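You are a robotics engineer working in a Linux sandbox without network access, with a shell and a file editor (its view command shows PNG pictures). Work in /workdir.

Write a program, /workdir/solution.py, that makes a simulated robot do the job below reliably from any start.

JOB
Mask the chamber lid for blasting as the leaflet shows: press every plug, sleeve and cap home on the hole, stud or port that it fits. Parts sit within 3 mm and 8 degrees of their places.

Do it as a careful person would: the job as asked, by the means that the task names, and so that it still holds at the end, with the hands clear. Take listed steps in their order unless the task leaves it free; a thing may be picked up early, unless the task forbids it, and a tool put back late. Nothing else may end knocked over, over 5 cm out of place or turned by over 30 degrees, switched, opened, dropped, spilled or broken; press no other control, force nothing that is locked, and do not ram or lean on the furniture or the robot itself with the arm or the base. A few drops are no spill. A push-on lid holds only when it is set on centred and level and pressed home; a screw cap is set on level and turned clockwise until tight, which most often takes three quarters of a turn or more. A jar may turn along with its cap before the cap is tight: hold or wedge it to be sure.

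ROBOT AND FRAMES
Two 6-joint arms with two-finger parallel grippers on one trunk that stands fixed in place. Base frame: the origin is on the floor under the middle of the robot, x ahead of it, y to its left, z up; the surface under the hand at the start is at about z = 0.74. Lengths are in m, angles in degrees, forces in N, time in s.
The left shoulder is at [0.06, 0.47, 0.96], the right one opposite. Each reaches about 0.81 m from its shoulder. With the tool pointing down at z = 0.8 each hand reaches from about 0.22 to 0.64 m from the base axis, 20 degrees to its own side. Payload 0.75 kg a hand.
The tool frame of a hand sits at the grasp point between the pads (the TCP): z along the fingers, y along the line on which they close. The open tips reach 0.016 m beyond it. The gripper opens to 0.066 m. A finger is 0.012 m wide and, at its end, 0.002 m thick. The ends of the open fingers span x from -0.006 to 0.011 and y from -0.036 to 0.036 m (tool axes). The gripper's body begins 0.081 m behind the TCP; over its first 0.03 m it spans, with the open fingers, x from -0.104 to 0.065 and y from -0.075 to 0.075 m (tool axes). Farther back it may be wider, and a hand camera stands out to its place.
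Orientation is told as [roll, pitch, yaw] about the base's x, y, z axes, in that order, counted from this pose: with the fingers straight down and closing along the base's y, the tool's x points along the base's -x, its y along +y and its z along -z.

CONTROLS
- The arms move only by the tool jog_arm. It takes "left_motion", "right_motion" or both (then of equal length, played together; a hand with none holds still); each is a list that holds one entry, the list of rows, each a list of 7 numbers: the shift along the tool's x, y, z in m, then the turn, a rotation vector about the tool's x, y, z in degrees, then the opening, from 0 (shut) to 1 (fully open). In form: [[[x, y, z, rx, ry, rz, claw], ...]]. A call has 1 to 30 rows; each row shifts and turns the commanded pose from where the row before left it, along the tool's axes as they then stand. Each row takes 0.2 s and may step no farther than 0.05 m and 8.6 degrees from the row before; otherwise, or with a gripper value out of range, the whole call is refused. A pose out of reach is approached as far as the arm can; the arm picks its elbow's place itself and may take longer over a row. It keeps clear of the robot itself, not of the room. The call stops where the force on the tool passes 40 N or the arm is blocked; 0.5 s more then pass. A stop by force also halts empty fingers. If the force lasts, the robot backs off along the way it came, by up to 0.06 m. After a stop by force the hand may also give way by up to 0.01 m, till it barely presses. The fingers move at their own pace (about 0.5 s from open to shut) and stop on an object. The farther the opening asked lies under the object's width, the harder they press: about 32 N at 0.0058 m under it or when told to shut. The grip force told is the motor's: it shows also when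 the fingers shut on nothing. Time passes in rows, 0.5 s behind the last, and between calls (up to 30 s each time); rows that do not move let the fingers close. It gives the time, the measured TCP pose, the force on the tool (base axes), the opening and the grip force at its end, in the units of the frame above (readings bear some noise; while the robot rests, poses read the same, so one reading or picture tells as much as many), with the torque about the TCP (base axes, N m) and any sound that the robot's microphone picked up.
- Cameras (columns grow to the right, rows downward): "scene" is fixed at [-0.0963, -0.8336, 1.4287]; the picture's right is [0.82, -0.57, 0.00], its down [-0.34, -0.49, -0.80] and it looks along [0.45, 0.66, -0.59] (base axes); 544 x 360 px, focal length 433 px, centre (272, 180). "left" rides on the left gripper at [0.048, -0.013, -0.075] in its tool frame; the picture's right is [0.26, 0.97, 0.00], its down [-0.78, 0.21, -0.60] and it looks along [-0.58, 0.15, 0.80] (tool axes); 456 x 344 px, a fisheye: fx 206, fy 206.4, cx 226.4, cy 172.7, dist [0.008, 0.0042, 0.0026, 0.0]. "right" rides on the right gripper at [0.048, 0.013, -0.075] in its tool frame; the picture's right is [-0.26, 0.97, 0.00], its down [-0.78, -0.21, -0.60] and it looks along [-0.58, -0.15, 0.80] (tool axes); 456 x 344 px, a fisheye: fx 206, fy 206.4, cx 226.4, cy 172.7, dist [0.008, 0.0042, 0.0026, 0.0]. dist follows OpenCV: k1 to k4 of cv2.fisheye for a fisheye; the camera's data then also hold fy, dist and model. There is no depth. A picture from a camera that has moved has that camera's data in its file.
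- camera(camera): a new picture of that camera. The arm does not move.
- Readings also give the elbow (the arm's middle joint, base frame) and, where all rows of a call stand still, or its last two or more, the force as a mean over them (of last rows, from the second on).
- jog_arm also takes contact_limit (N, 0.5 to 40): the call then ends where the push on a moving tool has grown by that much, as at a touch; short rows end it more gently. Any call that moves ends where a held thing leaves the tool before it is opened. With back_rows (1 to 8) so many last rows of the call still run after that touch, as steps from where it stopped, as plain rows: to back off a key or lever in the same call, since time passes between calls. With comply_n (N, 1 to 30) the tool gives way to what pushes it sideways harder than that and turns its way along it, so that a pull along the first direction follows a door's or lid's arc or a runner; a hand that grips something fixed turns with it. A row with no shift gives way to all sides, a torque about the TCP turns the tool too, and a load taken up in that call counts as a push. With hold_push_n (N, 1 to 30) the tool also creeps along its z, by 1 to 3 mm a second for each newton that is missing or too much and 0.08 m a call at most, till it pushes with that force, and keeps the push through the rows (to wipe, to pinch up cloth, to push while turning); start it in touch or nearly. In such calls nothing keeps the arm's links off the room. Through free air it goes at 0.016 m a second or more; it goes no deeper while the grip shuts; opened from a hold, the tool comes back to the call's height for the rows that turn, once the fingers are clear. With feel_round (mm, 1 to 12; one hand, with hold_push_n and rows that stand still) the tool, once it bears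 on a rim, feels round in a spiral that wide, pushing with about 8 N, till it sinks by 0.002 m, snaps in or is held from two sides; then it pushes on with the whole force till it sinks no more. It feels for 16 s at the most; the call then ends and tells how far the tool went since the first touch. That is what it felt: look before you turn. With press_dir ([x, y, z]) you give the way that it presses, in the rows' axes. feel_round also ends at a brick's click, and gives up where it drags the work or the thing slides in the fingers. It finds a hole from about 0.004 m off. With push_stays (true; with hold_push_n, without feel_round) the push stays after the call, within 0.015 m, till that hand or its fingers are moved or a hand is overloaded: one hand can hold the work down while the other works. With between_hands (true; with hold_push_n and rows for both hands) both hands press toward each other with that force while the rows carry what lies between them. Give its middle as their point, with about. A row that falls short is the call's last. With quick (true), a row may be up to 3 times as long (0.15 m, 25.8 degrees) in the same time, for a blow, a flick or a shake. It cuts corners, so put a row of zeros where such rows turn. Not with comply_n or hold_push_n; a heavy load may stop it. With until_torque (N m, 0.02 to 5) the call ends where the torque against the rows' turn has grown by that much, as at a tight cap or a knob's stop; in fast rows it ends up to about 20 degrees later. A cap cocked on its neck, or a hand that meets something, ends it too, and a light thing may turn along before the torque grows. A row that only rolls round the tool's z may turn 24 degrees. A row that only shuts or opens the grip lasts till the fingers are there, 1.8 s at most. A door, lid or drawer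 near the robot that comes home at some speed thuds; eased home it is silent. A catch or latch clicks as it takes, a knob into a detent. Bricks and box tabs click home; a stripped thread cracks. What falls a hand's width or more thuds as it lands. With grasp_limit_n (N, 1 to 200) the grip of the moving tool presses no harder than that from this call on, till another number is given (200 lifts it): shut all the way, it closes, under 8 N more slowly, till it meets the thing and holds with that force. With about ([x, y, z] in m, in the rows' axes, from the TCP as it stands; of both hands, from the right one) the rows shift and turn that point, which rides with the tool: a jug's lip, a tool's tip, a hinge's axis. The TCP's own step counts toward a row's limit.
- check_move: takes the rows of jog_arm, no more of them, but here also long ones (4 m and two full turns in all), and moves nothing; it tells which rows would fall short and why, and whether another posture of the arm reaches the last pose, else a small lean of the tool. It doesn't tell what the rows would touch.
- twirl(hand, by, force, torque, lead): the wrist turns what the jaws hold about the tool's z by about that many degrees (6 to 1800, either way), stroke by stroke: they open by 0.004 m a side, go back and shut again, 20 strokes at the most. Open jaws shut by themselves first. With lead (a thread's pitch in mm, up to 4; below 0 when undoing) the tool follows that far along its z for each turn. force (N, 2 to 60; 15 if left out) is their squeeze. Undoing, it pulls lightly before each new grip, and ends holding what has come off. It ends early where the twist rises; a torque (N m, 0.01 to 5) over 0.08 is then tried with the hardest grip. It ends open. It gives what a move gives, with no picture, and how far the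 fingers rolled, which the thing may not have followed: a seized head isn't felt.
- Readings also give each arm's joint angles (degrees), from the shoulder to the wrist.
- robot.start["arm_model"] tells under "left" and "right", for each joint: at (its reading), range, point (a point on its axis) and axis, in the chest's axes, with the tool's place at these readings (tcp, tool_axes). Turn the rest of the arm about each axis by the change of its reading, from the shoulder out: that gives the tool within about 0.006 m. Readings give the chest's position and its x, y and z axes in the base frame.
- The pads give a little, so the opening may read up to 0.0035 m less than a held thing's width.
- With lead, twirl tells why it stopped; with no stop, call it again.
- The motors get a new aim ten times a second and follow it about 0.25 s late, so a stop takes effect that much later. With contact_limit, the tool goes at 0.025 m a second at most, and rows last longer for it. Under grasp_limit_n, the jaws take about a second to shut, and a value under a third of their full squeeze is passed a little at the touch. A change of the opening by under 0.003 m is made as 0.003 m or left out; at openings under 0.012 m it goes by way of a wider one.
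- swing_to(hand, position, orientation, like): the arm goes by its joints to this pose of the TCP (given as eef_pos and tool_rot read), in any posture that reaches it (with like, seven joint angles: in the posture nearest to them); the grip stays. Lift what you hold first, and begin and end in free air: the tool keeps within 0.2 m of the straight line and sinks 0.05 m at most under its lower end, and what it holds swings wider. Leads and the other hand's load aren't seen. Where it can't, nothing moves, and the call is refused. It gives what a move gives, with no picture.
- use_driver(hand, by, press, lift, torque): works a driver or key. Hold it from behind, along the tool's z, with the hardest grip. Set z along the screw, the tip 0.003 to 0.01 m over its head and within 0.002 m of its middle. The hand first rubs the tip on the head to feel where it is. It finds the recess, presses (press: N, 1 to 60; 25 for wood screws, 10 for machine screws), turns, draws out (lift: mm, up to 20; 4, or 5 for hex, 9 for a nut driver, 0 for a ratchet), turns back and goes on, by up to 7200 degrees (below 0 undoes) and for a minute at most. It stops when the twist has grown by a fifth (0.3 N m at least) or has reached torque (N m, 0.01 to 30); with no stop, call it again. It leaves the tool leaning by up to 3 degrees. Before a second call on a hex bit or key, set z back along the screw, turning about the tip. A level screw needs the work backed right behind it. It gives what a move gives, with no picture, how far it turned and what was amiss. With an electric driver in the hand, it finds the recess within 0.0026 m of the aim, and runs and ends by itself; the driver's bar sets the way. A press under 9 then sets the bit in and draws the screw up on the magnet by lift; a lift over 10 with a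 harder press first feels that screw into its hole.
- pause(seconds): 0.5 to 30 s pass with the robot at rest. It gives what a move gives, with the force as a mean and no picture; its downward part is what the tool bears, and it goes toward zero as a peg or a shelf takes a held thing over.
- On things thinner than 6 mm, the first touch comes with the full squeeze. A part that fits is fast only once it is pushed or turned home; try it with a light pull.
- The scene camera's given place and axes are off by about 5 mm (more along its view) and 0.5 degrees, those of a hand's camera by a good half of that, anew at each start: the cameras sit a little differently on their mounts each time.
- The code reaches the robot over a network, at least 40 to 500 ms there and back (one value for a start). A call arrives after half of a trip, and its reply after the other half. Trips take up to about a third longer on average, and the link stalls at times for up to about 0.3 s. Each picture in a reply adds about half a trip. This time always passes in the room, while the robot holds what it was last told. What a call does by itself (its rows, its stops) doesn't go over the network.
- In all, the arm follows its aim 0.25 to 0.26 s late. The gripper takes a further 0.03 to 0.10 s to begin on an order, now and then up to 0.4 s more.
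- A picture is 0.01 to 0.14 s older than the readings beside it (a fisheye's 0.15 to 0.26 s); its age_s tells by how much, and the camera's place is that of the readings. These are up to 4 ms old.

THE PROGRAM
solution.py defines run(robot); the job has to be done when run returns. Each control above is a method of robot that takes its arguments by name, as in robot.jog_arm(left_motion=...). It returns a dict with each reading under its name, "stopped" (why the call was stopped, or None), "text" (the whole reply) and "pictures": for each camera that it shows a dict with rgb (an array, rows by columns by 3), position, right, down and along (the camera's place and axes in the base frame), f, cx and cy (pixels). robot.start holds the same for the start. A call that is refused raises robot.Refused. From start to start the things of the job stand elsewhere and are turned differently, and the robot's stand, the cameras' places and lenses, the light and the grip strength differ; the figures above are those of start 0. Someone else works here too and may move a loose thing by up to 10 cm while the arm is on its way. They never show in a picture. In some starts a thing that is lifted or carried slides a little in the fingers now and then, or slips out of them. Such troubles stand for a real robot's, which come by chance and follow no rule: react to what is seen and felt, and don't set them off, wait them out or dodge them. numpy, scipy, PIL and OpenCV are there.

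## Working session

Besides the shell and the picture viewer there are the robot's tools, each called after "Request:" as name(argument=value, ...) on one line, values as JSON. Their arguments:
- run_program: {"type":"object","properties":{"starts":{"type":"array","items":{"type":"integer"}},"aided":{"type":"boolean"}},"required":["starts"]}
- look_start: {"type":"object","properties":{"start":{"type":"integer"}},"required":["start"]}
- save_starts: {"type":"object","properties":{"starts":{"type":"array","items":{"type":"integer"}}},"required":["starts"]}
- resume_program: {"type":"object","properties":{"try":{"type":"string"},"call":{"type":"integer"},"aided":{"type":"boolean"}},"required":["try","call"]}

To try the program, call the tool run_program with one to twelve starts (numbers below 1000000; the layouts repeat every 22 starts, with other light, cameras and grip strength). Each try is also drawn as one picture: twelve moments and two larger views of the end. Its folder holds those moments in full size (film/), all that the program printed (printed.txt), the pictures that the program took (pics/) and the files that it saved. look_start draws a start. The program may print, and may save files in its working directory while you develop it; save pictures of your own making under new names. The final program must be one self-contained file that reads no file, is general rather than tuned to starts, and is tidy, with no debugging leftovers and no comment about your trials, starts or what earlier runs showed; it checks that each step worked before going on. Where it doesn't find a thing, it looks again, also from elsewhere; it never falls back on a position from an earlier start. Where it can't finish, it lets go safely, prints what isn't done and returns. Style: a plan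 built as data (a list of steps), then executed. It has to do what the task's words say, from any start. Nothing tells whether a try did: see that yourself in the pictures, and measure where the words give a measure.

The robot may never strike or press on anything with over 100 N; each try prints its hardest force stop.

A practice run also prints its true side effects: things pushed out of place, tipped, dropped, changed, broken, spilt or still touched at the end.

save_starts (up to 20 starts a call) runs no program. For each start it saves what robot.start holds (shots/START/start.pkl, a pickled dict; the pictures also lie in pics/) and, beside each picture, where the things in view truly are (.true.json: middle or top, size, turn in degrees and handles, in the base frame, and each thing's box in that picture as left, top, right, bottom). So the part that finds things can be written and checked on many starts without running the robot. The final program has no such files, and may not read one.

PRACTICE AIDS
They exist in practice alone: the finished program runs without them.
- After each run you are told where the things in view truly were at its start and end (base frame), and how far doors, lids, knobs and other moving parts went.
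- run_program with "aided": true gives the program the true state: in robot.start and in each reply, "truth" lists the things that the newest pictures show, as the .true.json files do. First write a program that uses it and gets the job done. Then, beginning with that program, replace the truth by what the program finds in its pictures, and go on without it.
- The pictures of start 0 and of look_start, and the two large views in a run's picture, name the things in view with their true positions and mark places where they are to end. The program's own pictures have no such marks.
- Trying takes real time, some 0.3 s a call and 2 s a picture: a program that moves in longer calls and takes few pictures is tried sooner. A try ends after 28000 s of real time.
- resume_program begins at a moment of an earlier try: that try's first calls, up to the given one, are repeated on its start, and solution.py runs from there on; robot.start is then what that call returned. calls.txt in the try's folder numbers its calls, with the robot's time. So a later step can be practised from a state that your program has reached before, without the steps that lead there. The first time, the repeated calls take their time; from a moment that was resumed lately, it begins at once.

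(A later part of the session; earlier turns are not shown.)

```bash
cd /workdir; wc -l src/*.py exjob.py; cat mk.sh
```

```text
  144 src/10_geometry.py
  161 src/20_picture.py
  195 src/25_parts.py
  164 src/30_lid.py
  137 src/38_space.py
  227 src/40_arm.py
  201 src/45_world.py
  141 src/50_planner.py
  158 src/60_survey.py
  217 src/70_hands.py
  117 src/80_job.py
   78 exjob.py
 1940 total
#!/bin/sh
cd /workdir; cat src/*.py exjob.py $1 > solution.py; python -c "import ast;ast.parse(open('solution.py').read())" && python -m pyflakes solution.py 2>/dev/null; wc -l solution.py
```

```bash
cd /workdir; cat src/10_geometry.py src/20_picture.py src/25_parts.py
```

```text
"""Masks the chamber lid: plugs, sleeves and caps are found, turned upright and pressed home."""
import functools
import itertools
from dataclasses import dataclass, replace

import cv2
import numpy as np
from scipy.sparse.csgraph import dijkstra
from scipy.spatial.transform import Rotation

MM = 0.001
DEG = np.pi / 180
EX, EY, EZ = np.eye(3)


# ---------------------------------------------------------------- rigid geometry

def unit(v):
    v = np.asarray(v, float)
    return v / (np.linalg.norm(v, axis=-1, keepdims=True) + 1e-12)


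def rot(vector):
    """Rotation matrix of a rotation vector."""
    return cv2.Rodrigues(np.asarray(vector, float))[0]


def rotvec(matrix):
    return Rotation.from_matrix(matrix).as_rotvec()


def frame(rotation=None, position=None):
    T = np.eye(4)
    if rotation is not None:
        T[:3, :3] = rotation
    if position is not None:
        T[:3, 3] = position
    return T


def spun(axis, angles):
    """Frames turned about an axis, one for each angle."""
    cross = np.zeros((4, 4))
    cross[:3, :3] = np.cross(np.eye(3), axis)
    angles = np.asarray(angles, float)[..., None, None]
    return np.eye(4) + np.sin(angles) * cross + (1 - np.cos(angles)) * (cross @ cross)


def inverse(T):
    return np.linalg.inv(T)


def apply(T, points):
    return np.asarray(points, float) @ T[:3, :3].T + T[:3, 3]


def shifted(T, offset):
    moved = np.array(T)
    moved[..., :3, 3] += offset
    return moved


def twist(x):
    """Frame of six numbers: a rotation vector and a shift."""
    return frame(rot(x[:3]), x[3:6])


def untwist(T):
    return np.r_[rotvec(T[:3, :3]), T[:3, 3]]


def angle_between(a, b):
    return float(np.arccos(np.clip(unit(a) @ unit(b), -1, 1)))


def turn_onto(a, b):
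    """The least rotation that takes direction a to direction b."""
    return rot(unit(np.cross(a, b)) * angle_between(a, b))


def heading(angle):
    return np.array([np.cos(angle), np.sin(angle), 0.0])


def circle(radius, count, z=0.0):
    a = np.arange(count) * 2 * np.pi / count
    return np.stack([radius * np.cos(a), radius * np.sin(a), np.full(count, z)], 1)


# ---------------------------------------------------------------- arm kinematics
# Joints: waist, shoulder, elbow, forearm roll, wrist pitch, wrist roll, all in the right arm's sense.

SIDES = ("left", "right")
TOOL_DOWN = frame(np.diag([-1.0, 1.0, -1.0]))
SHOULDER = {"left": np.array([0.06, 0.47, 0.96]), "right": np.array([0.06, -0.47, 0.96])}
JOINT_SENSE = {"left": np.array([-1, 1, 1, -1, 1, -1]), "right": np.ones(6)}
JOINT_AXES = np.array([EZ, EY, EY, EZ, EY, EZ])
UPPER_ARM, FOREARM, HAND_LENGTH = np.array([0.05955, 0.0, 0.3]), 0.3, 0.1998
LINKS = [frame(None, link) for link in (0, UPPER_ARM, 0, FOREARM * EZ, 0, HAND_LENGTH * EZ)]


def chain(side, q):
    """The frame at the end of each link, from the shoulder to the tool."""
    frames = [frame(None, SHOULDER[side])]
    for k, (axis, link) in enumerate(zip(JOINT_AXES, LINKS)):
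        frames.append(frames[-1] @ spun(axis, q[..., k]) @ link)
    return frames


def forward(side, q):
    return chain(side, q)[-1]


def jacobian(side, q, point=(0, 0, 0)):
    """Rows: the shift of a point given in the tool's frame, then the tool's turn, for each joint's turn."""
    frames = np.array(chain(side, q))
    axes = np.einsum("kij,kj->ki", frames[:-1, :3, :3], JOINT_AXES)
    return np.vstack([np.cross(axes, apply(frames[-1], point) - frames[:-1, :3, 3]).T, axes.T])


def joints_for(side, T):
    """Elbow-up joint angles for tool frames; NaN where one is out of reach."""
    x, y, z = np.moveaxis(T[..., :3, 3] - HAND_LENGTH * T[..., :3, 2] - SHOULDER[side], -1, 0)
    upper, crank = np.linalg.norm(UPPER_ARM), np.arctan2(UPPER_ARM[0], UPPER_ARM[2])
    cosine = (x * x + y * y + z * z - upper ** 2 - FOREARM ** 2) / (2 * upper * FOREARM)
    bend = np.arccos(np.where(abs(cosine) < 1, cosine, np.nan))
    waist = np.arctan2(y, x)
    lift = np.arctan2(np.hypot(x, y), z) - np.arctan2(FOREARM * np.sin(bend), upper + FOREARM * cosine)
    M = spun(EY, -lift - bend) @ spun(EZ, -waist) @ T
    return np.stack([waist, lift - crank, bend + crank, np.arctan2(M[..., 1, 2], M[..., 0, 2]),
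                     np.arccos(np.clip(M[..., 2, 2], -1, 1)), np.arctan2(M[..., 2, 1], -M[..., 2, 0])], -1)


def gravity_torque(side, q):
    """Roughly what each joint carries of the arm's own weight (N m)."""
    frames = np.array(chain(side, q))
    axes, points = np.einsum("kij,kj->ki", frames[:-1, :3, :3], JOINT_AXES), frames[:, :3, 3]
    masses = ((0.4 * points[1] + 0.6 * points[2], 0.8, 2), ((points[2] + points[4]) / 2, 0.7, 3),
              (apply(frames[-1], -0.11 * EZ), 0.9, 6))
    torque = np.zeros(6)
    for centre, mass, carriers in masses:
        moments = np.cross(centre - points[:carriers], -9.8 * mass * EZ)
        torque[:carriers] += (axes[:carriers] * moments).sum(1)
    return torque


# ---------------------------------------------------------------- pictures

CAMERA_MOUNT = {
    "left": frame(Rotation.from_matrix([[0.2556, -0.7757, -0.5771], [0.9668, 0.2049, 0.1528],
                                        [0.0, -0.597, 0.8023]]).as_matrix(), [0.048, -0.0125, -0.075]),
    "right": frame(Rotation.from_matrix([[-0.2556, -0.7757, -0.5771], [0.9668, -0.2049, -0.1528],
                                         [0.0, -0.597, 0.8023]]).as_matrix(), [0.048, 0.0125, -0.075]),
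}
FISHEYE_RIM = 222
BENCH_Z = 0.74


class Picture:
    """A picture with its lens. `pose` is the camera's frame as best known, `doubt` how far it may be turned."""

    def __init__(self, data, doubt=0.5 * DEG):
        self.doubt, self.taken = doubt, None
        self.rgb = np.ascontiguousarray(data["rgb"])
        axes = np.array([data["right"], data["down"], data["along"]]).T
        self.pose = frame(Rotation.from_matrix(axes).as_matrix(), data["position"])
        self.focal = np.array([data["f"], data.get("fy", data["f"])])
        self.centre = np.array([data["cx"], data["cy"]]) - 0.5
        self.dist = data["dist"] if data.get("model") == "fisheye" else None
        self.smooth = cv2.GaussianBlur(self.rgb.astype(np.float32), (0, 0), 0.6)
        self.sharp = self.rgb.astype(np.float32)
        self.scores = {}
        self.hidden = np.zeros(self.rgb.shape[:2], np.uint8)
        if self.dist is not None:
            rows, columns = np.indices(self.hidden.shape)
            self.hidden[np.hypot(columns - self.centre[0], rows - self.centre[1]) > FISHEYE_RIM] = 1

    def _stretch(self, angle):
        k, square = self.dist, angle * angle
        return 1 + square * (k[0] + square * (k[1] + square * (k[2] + square * k[3])))

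    def pixel(self, points):
        """Pixels of points in the camera's frame."""
        if self.dist is None:
            return points[..., :2] / np.maximum(points[..., 2:], 1e-6) * self.focal + self.centre
        radius = np.hypot(points[..., 0], points[..., 1]) + 1e-12
        angle = np.arctan2(radius, points[..., 2])
        return points[..., :2] * (angle * self._stretch(angle) / radius)[..., None] * self.focal + self.centre

    def project(self, points):
        """Pixels of points in the base frame."""
        return self.pixel(apply(inverse(self.pose), points))

    def ray(self, pixels):
        """Directions, in the base frame, in which these pixels look."""
        flat = (np.asarray(pixels, float) - self.centre) / self.focal
        radius = np.linalg.norm(flat, axis=-1, keepdims=True) + 1e-12
        angle = np.arctan(radius)
        if self.dist is not None:
            for _ in range(8):
                angle = radius / self._stretch(angle)
        return np.concatenate([flat * np.sin(angle) / radius, np.cos(angle)], -1) @ self.pose[:3, :3].T

    def on_level(self, pixels, z):
        """Where these pixels' rays meet the height z."""
        rays = self.ray(pixels)
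        return self.pose[:3, 3] + rays * (z - self.pose[2, 3]) / np.minimum(rays[..., 2:], -1e-3)

    def shows(self, pixels):
        """Whether these pixels lie in the picture and clear of the hand."""
        height, width = self.hidden.shape
        u, v = np.moveaxis(np.round(np.clip(pixels, -1, 9999)).astype(int), -1, 0)
        inside = (u >= 3) & (u < width - 3) & (v >= 3) & (v < height - 3)
        return inside & (self.hidden[np.clip(v, 0, height - 1), np.clip(u, 0, width - 1)] == 0)

    def hide(self, bodies):
        """Marks what lies behind these convex bodies as hidden."""
        for points in bodies:
            hull = cv2.convexHull(np.round(self.project(points)).astype(np.int32))
            cv2.fillConvexPoly(self.hidden, hull, 1)
            cv2.polylines(self.hidden, [hull], True, 1, 2)

    def range_to(self, points):
        return np.linalg.norm(points - self.pose[:3, 3], axis=-1)

    def sample(self, image, pixels):
        pixels = pixels.astype(np.float32)
        return cv2.remap(image, pixels[..., 0], pixels[..., 1], cv2.INTER_LINEAR)

    def score(self, colour):
        if colour not in self.scores:
            self.scores[colour] = colour_score(self.smooth, colour).astype(np.float32)
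        return self.scores[colour]

    def paleness(self):
        """Near 1 on white and grey, near -1 on the blue mat; and where that can be told."""
        rgb = self.smooth
        top, bottom = rgb.max(2), rgb.min(2)
        blue = np.clip(((rgb[..., 2] - rgb[..., 0]) / (rgb[..., 2] + 10) - 0.12) / 0.15, 0, 1)
        lit = (1 - np.clip((85 - top) / 25, 0, 1) * (1 - blue)) * (top > 35)
        grey = np.clip((bottom / (top + 1) - 0.55) / 0.15, 0, 1)
        return ((1 - blue) * grey - blue).astype(np.float32), lit.astype(np.float32)


def mosaic(pictures, grid):
    """The paleness at these points, from the pictures that show them best; 0 where none does."""
    total, weights = 0, 0.15 / 0.04 ** 2
    for picture in pictures:
        pixels = picture.project(grid)
        pale, lit = (picture.sample(image, pixels) for image in picture.paleness)
        weight = lit * picture.shows(pixels) / (0.002 + picture.range_to(grid) * picture.doubt) ** 2
        total, weights = total + weight * pale, weights + weight
    return (total / weights).astype(np.float32)


def spot(pictures, marks, middle, half, turns, cell=0.004):
    """Searches part of the bench for a pale thing; gives its frame on the bench and a score of up to 2.

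    `marks` are rows (x, y, height, weight) in the thing's frame: pale where the weight is positive, else mat.
    """
    reach = int(np.hypot(*marks[:, :2].T).max() / cell) + 2
    axes = [m + cell * np.arange(-int(h / cell) - reach, int(h / cell) + reach + 1) for m, h in zip(middle, half)]
    grid = np.stack([*np.meshgrid(*axes, indexing="ij"), np.full((len(axes[0]), len(axes[1])), BENCH_Z)], -1)
    views = {height: mosaic(pictures, grid + height * EZ) for height in np.unique(marks[:, 2])}
    found = []
    for turn in turns:
        cells = np.round(apply(spun(EZ, turn), marks[:, :3])[:, :2] / cell).astype(int) + reach
        score = 0
        for height, view in views.items():
            kernel, level = np.zeros((2 * reach + 1, 2 * reach + 1), np.float32), marks[:, 2] == height
            np.add.at(kernel, tuple(cells[level].T), marks[level, 3])
            score = score + cv2.matchTemplate(view, kernel, cv2.TM_CCORR)
        at = np.array(np.unravel_index(score.argmax(), score.shape))
        found.append((frame(rot(turn * EZ), grid[tuple(at + reach)]), float(score.max())))
    return max(found, key=lambda item: item[1])


def plate_marks(half, height, border):
    """Marks for a pale plate of this half size with mat all round it."""
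    axes = [np.arange(-h - border, h + border, 0.002) + 0.001 for h in half]
    flat = np.stack(np.meshgrid(*axes), -1).reshape(-1, 2)
    gap = (abs(flat) - half).max(1)
    plate, round_it = gap < 0, gap > 0.003
    return np.c_[flat, np.full(len(flat), height), plate / plate.sum() - round_it / round_it.sum()]


def find_edges(picture, image, pixels, normals, reach, least):
    """Looks along each normal for the steepest fall of `image`; gives the offsets and which are sound."""
    steps = np.arange(-reach - 1.5, reach + 1.51, 0.5)
    line = (pixels[:, None] + steps[None, :, None] * normals[:, None]).astype(np.float32)
    profile = cv2.remap(image, line[..., 0], line[..., 1], cv2.INTER_CUBIC)
    fall, steps = profile[:, :-4] - profile[:, 4:], steps[2:-2]
    best = 1 + (fall * np.exp(-0.5 * (steps / reach) ** 2))[:, 1:-1].argmax(1)
    before, peak, after = (fall[np.arange(len(best)), best + k] for k in (-1, 0, 1))
    offsets = steps[best] + 0.5 * np.clip(0.5 * (before - after) / np.minimum(before - 2 * peak + after, -1e-6), -1, 1)
    sound = (peak > least) & (peak >= before) & (peak >= after)
    return offsets, sound & picture.shows(pixels + offsets[:, None] * normals)


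def edge_slopes(picture, T, points, normals):
    """How far each point's pixel moves along its normal for a small twist of the frame T (in the camera's)."""
    base = picture.pixel(apply(T, points))
    return np.stack([((picture.pixel(apply(T @ twist(1e-5 * e), points)) - base) * normals).sum(1) / 1e-5
                     for e in np.eye(6)], 1)


# ---------------------------------------------------------------- the parts
# A part's frame: z up as it sits on the lid, origin where the mouth of its seat then lies.

def turned(*rings):
    """Corner points of a convex body of revolution, given as (height, radius) in mm."""
    return np.vstack([circle(radius * MM, 40, z * MM) for z, radius in rings])


def boxed(*layers):
    """Corner points of a convex stack of rectangles, given as (height, half x, half y) in mm."""
    return np.array([[sx * x, sy * y, z] for z, x, y in layers for sx in (1, -1) for sy in (1, -1)]) * MM


def plug(tip, stem, flange, head):
    return [turned((-11, tip), (-6, stem), (0, stem)), turned((0, flange), (2.8, flange)),
            turned((2.8, head), (18.2, head), (18.9, head - 0.7))]


def cup(radius, height):
    return [turned((0, radius), (height - 0.7, radius), (height, radius - 0.7))]


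@dataclass(eq=False)
class Kind:
    """A kind of part. The pads take its last piece at the height `hold`.

    `rests` are the turns (degrees about x and y) in which it can lie. It meets its seat `entry` above home
    and finds its way in from `play` to the side.
    """
    name: str
    colour: str
    pieces: list
    hold: float
    rests: tuple
    entry: float
    play: float
    round: bool = True

    def __post_init__(self):
        self.points = np.vstack(self.pieces)
        self.middle = (self.points.min(0) + self.points.max(0)) / 2
        self.half = self.points.max(0) - self.middle

    @property
    def proud(self):
        """The same kind without the stem that a hole hides."""
        return replace(self, pieces=self.pieces[-2:])

    def resting(self, rest, yaw, place):
        """The part's frame as it lies in this way with its middle over a place on a level top."""
        T = spun(EZ, yaw) @ spun(EX, rest[0] * DEG) @ spun(EY, rest[1] * DEG)
        return shifted(T, place - np.r_[apply(T, self.middle)[:2], apply(T, self.points)[:, 2].min()])


SMALL_PLUG = Kind("small plug", "green", plug(1.75, 3.0, 7.5, 6.0), 11 * MM, ((0, 95.5), (0, 180)), 11 * MM, 1.8 * MM)
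LARGE_PLUG = Kind("large plug", "blue", plug(3.75, 5.05, 9.5, 8.0), 11 * MM, ((0, 95.5), (0, 180)), 11 * MM, 2.0 * MM)
SLEEVE = Kind("sleeve", "white", cup(7.1, 26.1), 17 * MM, ((0, 90), (0, 0)), 22 * MM, 2.2 * MM)
SLOT_PLUG = Kind("slot plug", "orange", [boxed((-9.2, 4.9, 16.9), (-7, 5.6, 18), (0, 5.6, 18)),
                                         boxed((0, 9.6, 21.8), (2.8, 9.6, 21.8)),
                                         boxed((2.8, 5.2, 12.9), (16.7, 5.2, 12.9))],
                 10.5 * MM, ((0, 106), (0, 59), (0, 0), (0, 180), (65, 0), (123, 0)), 9 * MM, 1.5 * MM, round=False)
WIDE_CAP = Kind("wide cap", "red", cup(23.5, 14), 7 * MM, ((0, 0), (0, 90)), 7.5 * MM, 2.0 * MM)
NARROW_CAP = Kind("narrow cap", "yellow", cup(18.5, 14), 7 * MM, ((0, 0), (0, 90)), 7.5 * MM, 2.0 * MM)
KINDS = (SMALL_PLUG, LARGE_PLUG, SLEEVE, SLOT_PLUG, WIDE_CAP, NARROW_CAP)


def hull_edges(flat):
    """Indices of a convex hull's corners in their order, and the outward normals of the edges from them."""
    order = cv2.convexHull(flat.astype(np.float32), returnPoints=False).ravel()
    along = np.roll(flat[order], -1, 0) - flat[order]
    return order, unit(along[:, ::-1] * [1, -1])


def outline(pieces, T, spacing=1.0 * MM):
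    """Points of the silhouette of convex pieces whose frame in the camera's is T, and the way out at each."""
    aimed = frame(turn_onto(T[:3, 3], EZ)) @ T

    def flatten(points):
        seen = apply(aimed, points)
        return seen[:, :2] / seen[:, 2:] * aimed[2, 3]

    hulls = [(piece, flat, *hull_edges(flat)) for piece, flat in ((p, flatten(p)) for p in pieces)]
    points, ways = [], []
    for piece, flat, order, normals in hulls:
        loop = np.r_[order, order[0]]
        length = np.r_[0, np.cumsum(np.linalg.norm(np.diff(flat[loop], axis=0), axis=1))]
        at = np.arange(spacing / 2, length[-1], spacing)
        own = np.stack([np.interp(at, length, piece[loop, k]) for k in range(3)], 1)
        edge, before, after = (np.searchsorted(length, (at + d) % length[-1]) - 1 for d in (0, -spacing, spacing))
        keep = (normals[before] * normals[after]).sum(1) > 0.5
        probe = flatten(own) + 0.5 * spacing * normals[edge]
        for other, other_flat, other_order, other_normals in hulls:
            if other is not piece:
                depth = ((probe[:, None] - other_flat[other_order]) * other_normals).sum(2).max(1)
                keep &= depth > 0.3 * spacing
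        points.append(own[keep])
        ways.append(np.c_[normals[edge], np.zeros(len(at))][keep] @ aimed[:3, :3])
    return np.vstack(points), np.vstack(ways)


def colour_score(rgb, colour):
    """From 0 to 1: how much these pixels have the colour of that kind of part."""
    r, g, b = np.moveaxis(rgb, -1, 0)
    top = rgb.max(-1) + 12

    def ramp(value, low, high):
        return np.clip((value - low) / (high - low), 0, 1)

    if colour == "green":
        return ramp((g - np.maximum(r, b)) / top, 0.04, 0.3)
    if colour == "blue":
        depth = (b - g) / top
        mat = np.median(np.r_[depth[((b - r) / top > 0.25) & (depth < 0.32)], [0.2] * 500])
        return ramp(depth, mat + 0.08, mat + 0.25)
    if colour == "white":
        return ramp(rgb.min(-1) / top, 0.55, 0.75) * ramp(top, 70, 110)
    warm, hue = ramp((r - b) / top, 0.1, 0.5), (g - b) / np.maximum(r - b, 10)
    low, high = {"red": (-1, 0.14), "orange": (0.14, 0.66), "yellow": (0.66, 2)}[colour]
    return warm * ramp(hue, low - 0.04, low + 0.04) * ramp(-hue, -high - 0.04, -high + 0.04)


def part_edges(picture, colour, pixels, normals, reach):
    """Offsets along the normals at which the part gives way to something else, and which are sound."""
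    steps = np.arange(-reach - 2.5, reach + 2.51, 0.5)
    line = pixels[:, None] + steps[:, None] * normals[:, None]
    rgb = picture.sample(picture.smooth, line)
    own = np.maximum(picture.sample(picture.score(colour), line), 0.45 * np.clip((39 - rgb.max(2)) / 25, 0, 1))
    contrast = np.linalg.norm(rgb[:, 3:-6] - rgb[:, 6:-3], axis=2)
    strength = np.sqrt(contrast) * np.maximum(own[:, :-9] + own[:, 1:-8] - own[:, 8:-1] - own[:, 9:], 0) / 2
    steps = steps[4:-5] + 0.25
    best = (strength * np.exp(-0.25 * (steps / reach) ** 2)).argmax(1)
    offsets, sound = steps[best], strength[np.arange(len(best)), best] > 1.4
    steps = np.arange(-1.5, 1.51, 0.25)
    for _ in range(2):
        line = pixels[:, None] + (offsets[:, None] + steps)[..., None] * normals[:, None]
        profile = picture.sample(picture.sharp, line)
        inner, outer = profile[:, :2].mean(1), profile[:, -2:].mean(1)
        share = ((profile - outer[:, None]) * (inner - outer)[:, None]).sum(2)
        share /= ((inner - outer) ** 2).sum(1)[:, None] + 1e-9
        crossing = steps[0] + 0.25 * (np.clip(2 * share - 0.5, 0, 1).sum(1) - 0.5)
        offsets = offsets + crossing
    return offsets, sound & (abs(crossing) < 0.4) & picture.shows(pixels + offsets[:, None] * normals)


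def spread_about(T, pivot, turns, shifts):
    """Covariance of a twist of T, given spreads (degrees, mm) about and along the axes of another frame."""
    D = inverse(T) @ pivot
    R, lever = D[:3, :3], np.cross(np.eye(3), D[:3, 3])
    A = np.block([[R, np.zeros((3, 3))], [lever @ R, R]]) * np.r_[np.array(turns) * DEG, np.array(shifts) * MM]
    return A @ A.T


def fit_part(pictures, kind, guess, spread, reaches=(6, 4, 3, 2, 2)):
    """Fits a part's outline in pictures, starting from `guess`, whose covariance is `spread`.

    Gives the part's frame and the share of its visible outline that agrees.
    """
    prior, pose = np.linalg.inv(spread), guess
    for reach in reaches:
        slopes, misses, visible = [], [], 0
        for picture in pictures:
            T = inverse(picture.pose) @ pose
            points, ways = outline(kind.pieces, T)
            pixels = picture.pixel(apply(T, points))
            normals = unit(picture.pixel(apply(T, points + 1e-4 * ways)) - pixels)
            offsets, sound = part_edges(picture, kind.colour, pixels, normals, reach)
            clear = picture.shows(pixels)
            slopes.append(edge_slopes(picture, T, points, normals)[sound & clear])
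            misses.append(offsets[sound & clear])
            visible += clear.sum()
        J, offsets = np.vstack(slopes), np.concatenate(misses)
        drift, step = untwist(inverse(guess) @ pose), np.zeros(6)
        for scale in (reach, reach / 2, reach / 4):
            weights = 1 / (1 + ((offsets - J @ step) / scale) ** 2) ** 2 / max(0.5, reach / 4) ** 2
            step = np.linalg.solve(J.T @ (J * weights[:, None]) + prior, J.T @ (weights * offsets) - prior @ drift)
        pose = pose @ twist(step)
    return pose, (abs(offsets - J @ step) < 0.7).sum() / max(visible, 25 * len(pictures))


def bore_darkness(picture, end):
    """How much darker than the lip below it the middle of a sleeve's end is: near 0 if that end is closed.

    `end` lies in that face with z into the sleeve. Gives None where the picture does not show the face well.
    """
    eye = apply(inverse(end), picture.pose[:3, 3])
    up, across = np.mgrid[10:-15:-0.5, -2:2.1:0.5] * MM
    pixels = picture.project(apply(end @ spun(EZ, np.arctan2(eye[1], eye[0])), np.stack([up, across, 0 * up], -1)))
    if unit(eye)[2] > -0.25 or not picture.shows(pixels).all():
        return None
    red, _, blue = cv2.GaussianBlur(picture.sample(picture.sharp, pixels), (0, 0), 2).mean(1).T
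    behind = min(red[-4:].sum() / (blue[-4:].sum() + 1), 0.6)
    white = np.maximum(red - behind * blue, 0)[:-8] / (1 - behind)
    return float(((white - np.minimum.accumulate(white)) / (white + 15)).max())
```

```bash
cd /workdir; cat src/30_lid.py src/38_space.py
```

```text
# ---------------------------------------------------------------- the lid
# The lid's frame: origin in the middle of its top, x away from the robot, y along its length, z up.

LID_HEIGHT = 0.036
LID_HALF, LID_CORNER = np.array([0.07, 0.12]), 0.015
PORT_SLANT = 28 * DEG
EDGE_NOISE, EDGE_BLOOM = 0.5, 0.35


@dataclass(eq=False)
class Seat:
    """A hole, stud or port. `mouth` (z outward) is given in the lid's frame; a part is home `sink` below it.

    `rings` are the circles that show on it: their radius, and 1 where the bright side is inside.
    """
    name: str
    kind: Kind
    mouth: np.ndarray
    rings: tuple = ()
    sink: float = 0.0
    filled: bool = False

    def __post_init__(self):
        self.home = self.mouth @ frame(None, -self.sink * EZ)


def lid_seats():
    hands = (("left", 1), ("right", -1))
    seats = [Seat(f"{row} {hand} corner hole", SMALL_PLUG, frame(None, [x, s * 0.104, 0]), ((3.55 * MM, -1),))
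             for row, x in (("rear", 0.054), ("front", -0.054)) for hand, s in hands]
    seats += [Seat(f"{hand} front hole", LARGE_PLUG, frame(None, [-0.048, s * 0.052, 0]), ((5.9 * MM, -1),))
              for hand, s in (("middle", 0), *hands)]
    seats += [Seat(f"{hand} stud", SLEEVE, frame(None, [-0.008, s * 0.056, 0.022]), sink=0.022) for hand, s in hands]
    seats += [Seat("slot", SLOT_PLUG, frame(None, [-0.008, 0, 0.012]))]
    seats += [Seat(f"{hand} upright port", WIDE_CAP, frame(None, [0.038, s * 0.036, 0.0305]),
                   ((12 * MM, -1), (20 * MM, 1)), WIDE_CAP.entry) for hand, s in hands]
    seats += [Seat(f"{hand} slanted port", NARROW_CAP, frame(rot(-s * PORT_SLANT * EX), [0.006, s * 0.111, 0.0356]),
                   ((8 * MM, -1), (15 * MM, 1)), NARROW_CAP.entry) for hand, s in hands]
    return seats


def lid_edges(seats):
    """Points on the lid's visible edges, with the way from bright to dark and the face's normal."""
    points, outward = [], []
    inner = LID_HALF - LID_CORNER
    for s in (1, -1):
        points += [[s * LID_HALF[0], y, 0] for y in np.linspace(-inner[1], inner[1], 36)]
        points += [[x, s * LID_HALF[1], 0] for x in np.linspace(-inner[0], inner[0], 20)]
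        outward += [s * EX] * 36 + [s * EY] * 20
    for way in circle(1, 24):
        if abs(way[:2]).min() > 0.1:
            points.append(np.r_[np.sign(way[:2]) * inner, 0] + LID_CORNER * way)
            outward.append(way)
    faces = [EZ] * len(points)
    for seat in seats:
        for radius, sense in () if seat.filled else seat.rings:
            ways = circle(1, 10 if radius < 0.007 else 16) @ seat.mouth[:3, :3].T
            points += list(seat.mouth[:3, 3] + radius * ways)
            outward += list(sense * ways)
            faces += [seat.mouth[:3, 2]] * len(ways)
    return np.array(points), np.array(outward), np.array(faces)


def fit_lid(picture, edges, guess, spread, reaches):
    """Fits the lid's edges in a picture, starting from `guess`, the lid's frame in the camera's.

    `spread` is the guess's covariance. Gives the frame, the information that the picture holds on it,
    and the share of the visible edge points that agree.
    """
    points, outward, faces = edges
    white = picture.smooth.min(2)
    prior = np.zeros((7, 7))
    prior[:6, :6], prior[6, 6] = np.linalg.inv(spread), 1 / 0.15 ** 2
    T, bloom = guess, EDGE_BLOOM
    for reach in reaches:
        pixels = picture.pixel(apply(T, points))
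        along = picture.pixel(apply(T, points + 1e-4 * np.cross(faces, outward))) - pixels
        normals = unit(along[:, ::-1] * [-1, 1])
        facing = (unit(inverse(T)[:3, 3] - points) * faces).sum(1) > 0.12
        visible = facing & picture.shows(pixels)
        if reach > 6:
            visible &= (abs(points[:, :2]) > LID_HALF - LID_CORNER / 2).any(1) & (points[:, 2] == 0)
        offsets, sound = find_edges(picture, white, pixels, normals, reach, 18)
        use = sound & visible
        J = np.c_[edge_slopes(picture, T, points[use], normals[use]), np.ones(use.sum())]
        drift, step = np.r_[untwist(inverse(guess) @ T), bloom - EDGE_BLOOM], np.zeros(7)
        for scale in (reach, reach / 2, reach / 4, reach / 5, reach / 5):
            miss = offsets[use] - bloom - J @ step
            weights = 1 / (1 + (miss / max(scale, 0.4)) ** 2) ** 2 / max(EDGE_NOISE, reach / 3) ** 2
            information = J.T @ (J * weights[:, None])
            step = np.linalg.solve(information + prior, J.T @ (weights * (offsets[use] - bloom)) - prior @ drift)
        T, bloom = T @ twist(step), bloom + step[6]
    information[6, 6] += prior[6, 6]
    information = information[:6, :6] - np.outer(information[:6, 6], information[6, :6]) / information[6, 6]
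    return T, information, (abs(miss) < 0.8).sum() / max(visible.sum(), 60)


class Calibration:
    """The lid's place, and each arm's joint offsets and camera mount, fitted to the views of the lid."""

    ARM_SPREAD = np.r_[np.array([2.5, 1.5, 1.5, 5, 2, 2]) * DEG, [0.3 * DEG] * 3, [2.5 * MM] * 3]
    FLOOR = np.diag(np.r_[[0.08 * DEG] * 3, [0.25 * MM] * 3] ** 2)
    SLOT = {"left": 4, "right": 16}

    def __init__(self, lid):
        self.start = np.r_[rotvec(lid[:3, :3])[2], lid[:3, 3], np.zeros(24)]
        self.prior = np.diag(np.r_[5 * DEG, 0.02, 0.02, 0.004, self.ARM_SPREAD, self.ARM_SPREAD] ** -2.0)
        self.x = self.start.copy()
        self.covariance = np.linalg.inv(self.prior)
        self.views = []

    def lid(self, x=None):
        x = self.x if x is None else x
        return frame(rot(x[0] * EZ), x[1:4])

    def offsets(self, side, x=None):
        return (self.x if x is None else x)[self.SLOT[side]:][:6]

    def mount(self, side, x=None):
        return CAMERA_MOUNT[side] @ twist((self.x if x is None else x)[self.SLOT[side] + 6:])

    def tool(self, side, q, x=None):
        """The tool's true frame at these joint readings."""
        return forward(side, q + self.offsets(side, x))

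    def camera(self, side, q, x=None):
        return self.tool(side, q, x) @ self.mount(side, x)

    def _lid_in_camera(self, side, q, x):
        return inverse(self.camera(side, q, x)) @ self.lid(x)

    def _linearised(self, side, q):
        T = self._lid_in_camera(side, q, self.x)
        back, J = inverse(T), np.zeros((6, len(self.x)))
        for k in (*range(4), *range(self.SLOT[side], self.SLOT[side] + 12)):
            D = back @ self._lid_in_camera(side, q, self.x + 1e-6 * np.eye(len(self.x))[k])
            J[:, k] = np.array([D[2, 1], D[0, 2], D[1, 0], *D[:3, 3]]) / 1e-6
        return T, J

    def pin(self):
        """Keeps the lid where it is now thought to be, so that all else can be mapped against it."""
        self.start[:4] = self.x[:4]
        self.prior[:4, :4] *= 1e4

    def expect(self, side, q):
        """The lid's frame in the camera's at these joint readings, and its covariance."""
        T, J = self._linearised(side, q)
        return T, J @ self.covariance @ J.T + self.FLOOR

    def add(self, side, q, T, information):
        weight = np.linalg.inv(np.linalg.inv(information + np.eye(6)) + self.FLOOR)
        self.views.append((side, q, T, weight))
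        for _ in range(2):
            H, g = self.prior.copy(), self.prior @ (self.start - self.x)
            for side, q, T, weight in self.views:
                expected, J = self._linearised(side, q)
                miss = untwist(inverse(expected) @ T)
                weight = weight / (1 + (miss @ weight @ miss / 40) * (len(self.views) > 4))
                H += J.T @ weight @ J
                g += J.T @ weight @ miss
            self.covariance = np.linalg.inv(H)
            self.x = self.x + self.covariance @ g


# ---------------------------------------------------------------- room for the hand

PAD_MIDDLE, FINGER_TIP = 3.7 * MM, 15.7 * MM
FINGER = np.array([[15.7, -1.3, 8.7, 0, 2], [0, -6.3, 12, 1.2, 9], [-20, -14, 18.5, 2.7, 18],
                   [-48, -27, 28, 5, 27], [-72, -23, 23, 6, 31]]) * MM
HAND_BLOCKS = np.array([[[-74, -26, 14, -75, -40], [-100, -40, 25, -75, -40]],
                        [[-74, -26, 14, 40, 75], [-100, -40, 25, 40, 75]],
                        [[-74, -27, 27, -40, 40], [-100, -40, 27, -40, 40]],
                        [[-70, 38, 56, -24, 24], [-85, 27, 64, -24, 24]],
                        [[-102, -106, -96, -24, 24], [-120, -112, -55, -24, 24]],
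                        [[-120, -112, -40, -24, 24], [-136, -85, -40, -24, 24]],
                        [[-100, -40, 22, -26, 26], [-160, -40, 22, -26, 26]],
                        [[-160, -28, 28, -28, 28], [-230, -28, 28, -28, 28]]]) * MM
FOREARM_BLOCKS = np.array([[[z, -28, 28, -28, 28], [z - 70, -28, 28, -28, 28]] for z in (0, -70, -140)]) * MM


def skin(block):
    """Points on the surface of a block that is given by its two ends, each as (z, x from, x to, y from, y to)."""
    steps = np.linspace(0, 1, 5)
    grid = np.array([p for p in itertools.product(steps, repeat=3) if 0 in p or 1 in p])
    z, x0, x1, y0, y1 = (block[0] + grid[:, 2:] * (block[1] - block[0])).T
    return np.stack([x0 + grid[:, 0] * (x1 - x0), y0 + grid[:, 1] * (y1 - y0), z], 1)


def finger_skins(opening):
    return np.array([(skin(FINGER[k:k + 2]) + opening / 2 * EY) * [1, sense, 1]
                     for k in range(len(FINGER) - 1) for sense in (1, -1)])


BODY_SKINS, FOREARM_SKINS = (np.array([skin(block) for block in blocks]) for blocks in (HAND_BLOCKS, FOREARM_BLOCKS))
HAND_MARGINS = np.r_[np.repeat([0.5, 1.5, 2.5, 3], 2), [4] * len(HAND_BLOCKS)] * MM


def box_distance(points, half, corner):
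    """Signed distance to boxes whose upright edges are rounded by `corner`."""
    over = abs(points) - half
    x, y, z = over[..., 0] + corner, over[..., 1] + corner, over[..., 2]
    flat = np.hypot(np.maximum(x, 0), np.maximum(y, 0)) + np.minimum(np.maximum(x, y), 0) - corner
    return np.hypot(np.maximum(flat, 0), np.maximum(z, 0)) + np.minimum(np.maximum(flat, z), 0)


def post(T, half_x, half_y, low, high, corner=0.0):
    """A solid along the z axis of T: its frame, half size and corner radius."""
    return T @ frame(None, (low + high) / 2 * EZ), np.array([half_x, half_y, (high - low) / 2]), corner


def pillar(T, radius, low, high):
    return post(T, radius, radius, low, high, radius)


def piece_solids(kind, T):
    return [post(T, *piece.max(0)[:2], piece[:, 2].min(), piece[:, 2].max(), piece[:, 0].max() * kind.round)
            for piece in kind.pieces]


def lid_solids(lid, seats):
    solids = [post(lid, *LID_HALF, -LID_HEIGHT, 0, LID_CORNER), post(lid, 0.062, 0.138, -LID_HEIGHT, -0.026)]
    for seat in seats:
        mouth = lid @ seat.mouth
        if seat.kind is SLEEVE:
            solids.append(pillar(mouth, 0.004, -seat.sink, 0))
        elif seat.kind is SLOT_PLUG:
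            solids.append(post(mouth, 0.01, 0.022, -0.012, 0))
        elif seat.sink:
            solids.append(pillar(mouth, seat.rings[-1][0], -0.045, 0))
        if seat.filled:
            solids += piece_solids(seat.kind, lid @ seat.home)
    return solids


class Space:
    """Solids that the arm keeps clear of."""

    def __init__(self, solids):
        poses, self.half, self.corner = (np.array(column) for column in zip(*solids))
        self.back = inverse(poses)

    def distance(self, points):
        """From each point to the nearest solid."""
        local = np.einsum("sij,...j->...si", self.back[:, :3, :3], points) + self.back[:, :3, 3]
        return box_distance(local, self.half, self.corner).min(-1)

    def blocks(self, eyes, points, margin=0.0):
        """Whether the solids, taken as boxes grown by the margin, cut the lines from the eyes to the points."""
        start, end = (np.einsum("sij,...j->...si", self.back[:, :3, :3], p) + self.back[:, :3, 3] for p in (eyes, points))
        first, second = ((sense * (self.half + margin) - start) / (end - start + 1e-12) for sense in (1, -1))
        enter, leave = np.minimum(first, second).max(-1), np.maximum(first, second).min(-1)
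        return ((enter < leave) & (enter < 1) & (leave > 0)).any(-1)

    def gap(self, frames, skins, margins, enough):
        """For each frame, the least room beyond their margins that the skins have, up to `enough`."""
        least = np.full(len(frames), enough)
        if not len(frames):
            return least
        middles = skins.mean(1)
        reach = np.linalg.norm(skins - middles[:, None], axis=2).max(1) + margins + enough
        centres = middles @ frames[:, :3, :3].swapaxes(1, 2) + frames[:, None, :3, 3]
        low, high = centres.min((0, 1)), centres.max((0, 1))
        near = box_distance(self.back[:, :3] @ np.r_[(low + high) / 2, 1], self.half, self.corner)
        for s in np.flatnonzero(near < np.linalg.norm(high - low) / 2 + reach.max()):
            f, k = np.nonzero(box_distance(apply(self.back[s], centres), self.half[s], self.corner[s]) < reach)
            local = self.back[s] @ frames[f]
            points = skins[k] @ local[:, :3, :3].swapaxes(1, 2) + local[:, None, :3, 3]
            np.minimum.at(least, f, box_distance(points, self.half[s], self.corner[s]).min(1) - margins[k])
        return least

    def arm_gap(self, side, q, opening, enough, load=None):
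        """The room round the forearm, the hand and its load (a skin) at each of these true joint angles."""
        frames = chain(side, q)
        skins, margins = np.vstack([finger_skins(opening), BODY_SKINS]), HAND_MARGINS
        if load is not None:
            skins, margins = np.vstack([skins, load[None]]), np.r_[margins, 0]
        return np.minimum(self.gap(frames[-1], skins, margins, enough),
                          self.gap(frames[4], FOREARM_SKINS, np.full(len(FOREARM_SKINS), 6 * MM), enough))


LEAFLET_HALF, LEAFLET_LEAN = 0.21, 26 * DEG
BAR_HEIGHT = 0.014
BARS_HALF = (np.array([0.015, 0.091]), np.array([0.017, 0.0755]))
BENCH = post(np.eye(4), 2, 2, 0, BENCH_Z)


def leaflet_marks():
    """Marks along the foot and the lower sides of the leaning card, whose frame lies in the middle of its foot."""
    along = np.linspace(-LEAFLET_HALF + 0.01, LEAFLET_HALF - 0.01, 40)
    rows = [(x, y, height, weight / 160) for y in along
            for x, height, weight in ((-0.006, 0, -1), (-0.014, 0, -1), (0.006, 0.012, 1), (0.015, 0.03, 1))]
    rows += [(height * np.tan(LEAFLET_LEAN), sense * (LEAFLET_HALF + out), height, -np.sign(out) / 32)
             for height in (0.012, 0.03, 0.06, 0.1) for sense in (1, -1) for out in (-0.014, -0.006, 0.006, 0.014)]
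    return np.array(rows)


def leaflet_solid(foot):
    """The card and the room behind it."""
    return post(foot @ spun(EY, LEAFLET_LEAN) @ frame(None, 0.09 * EX), 0.095, LEAFLET_HALF + 0.008, 0, 0.305)
```

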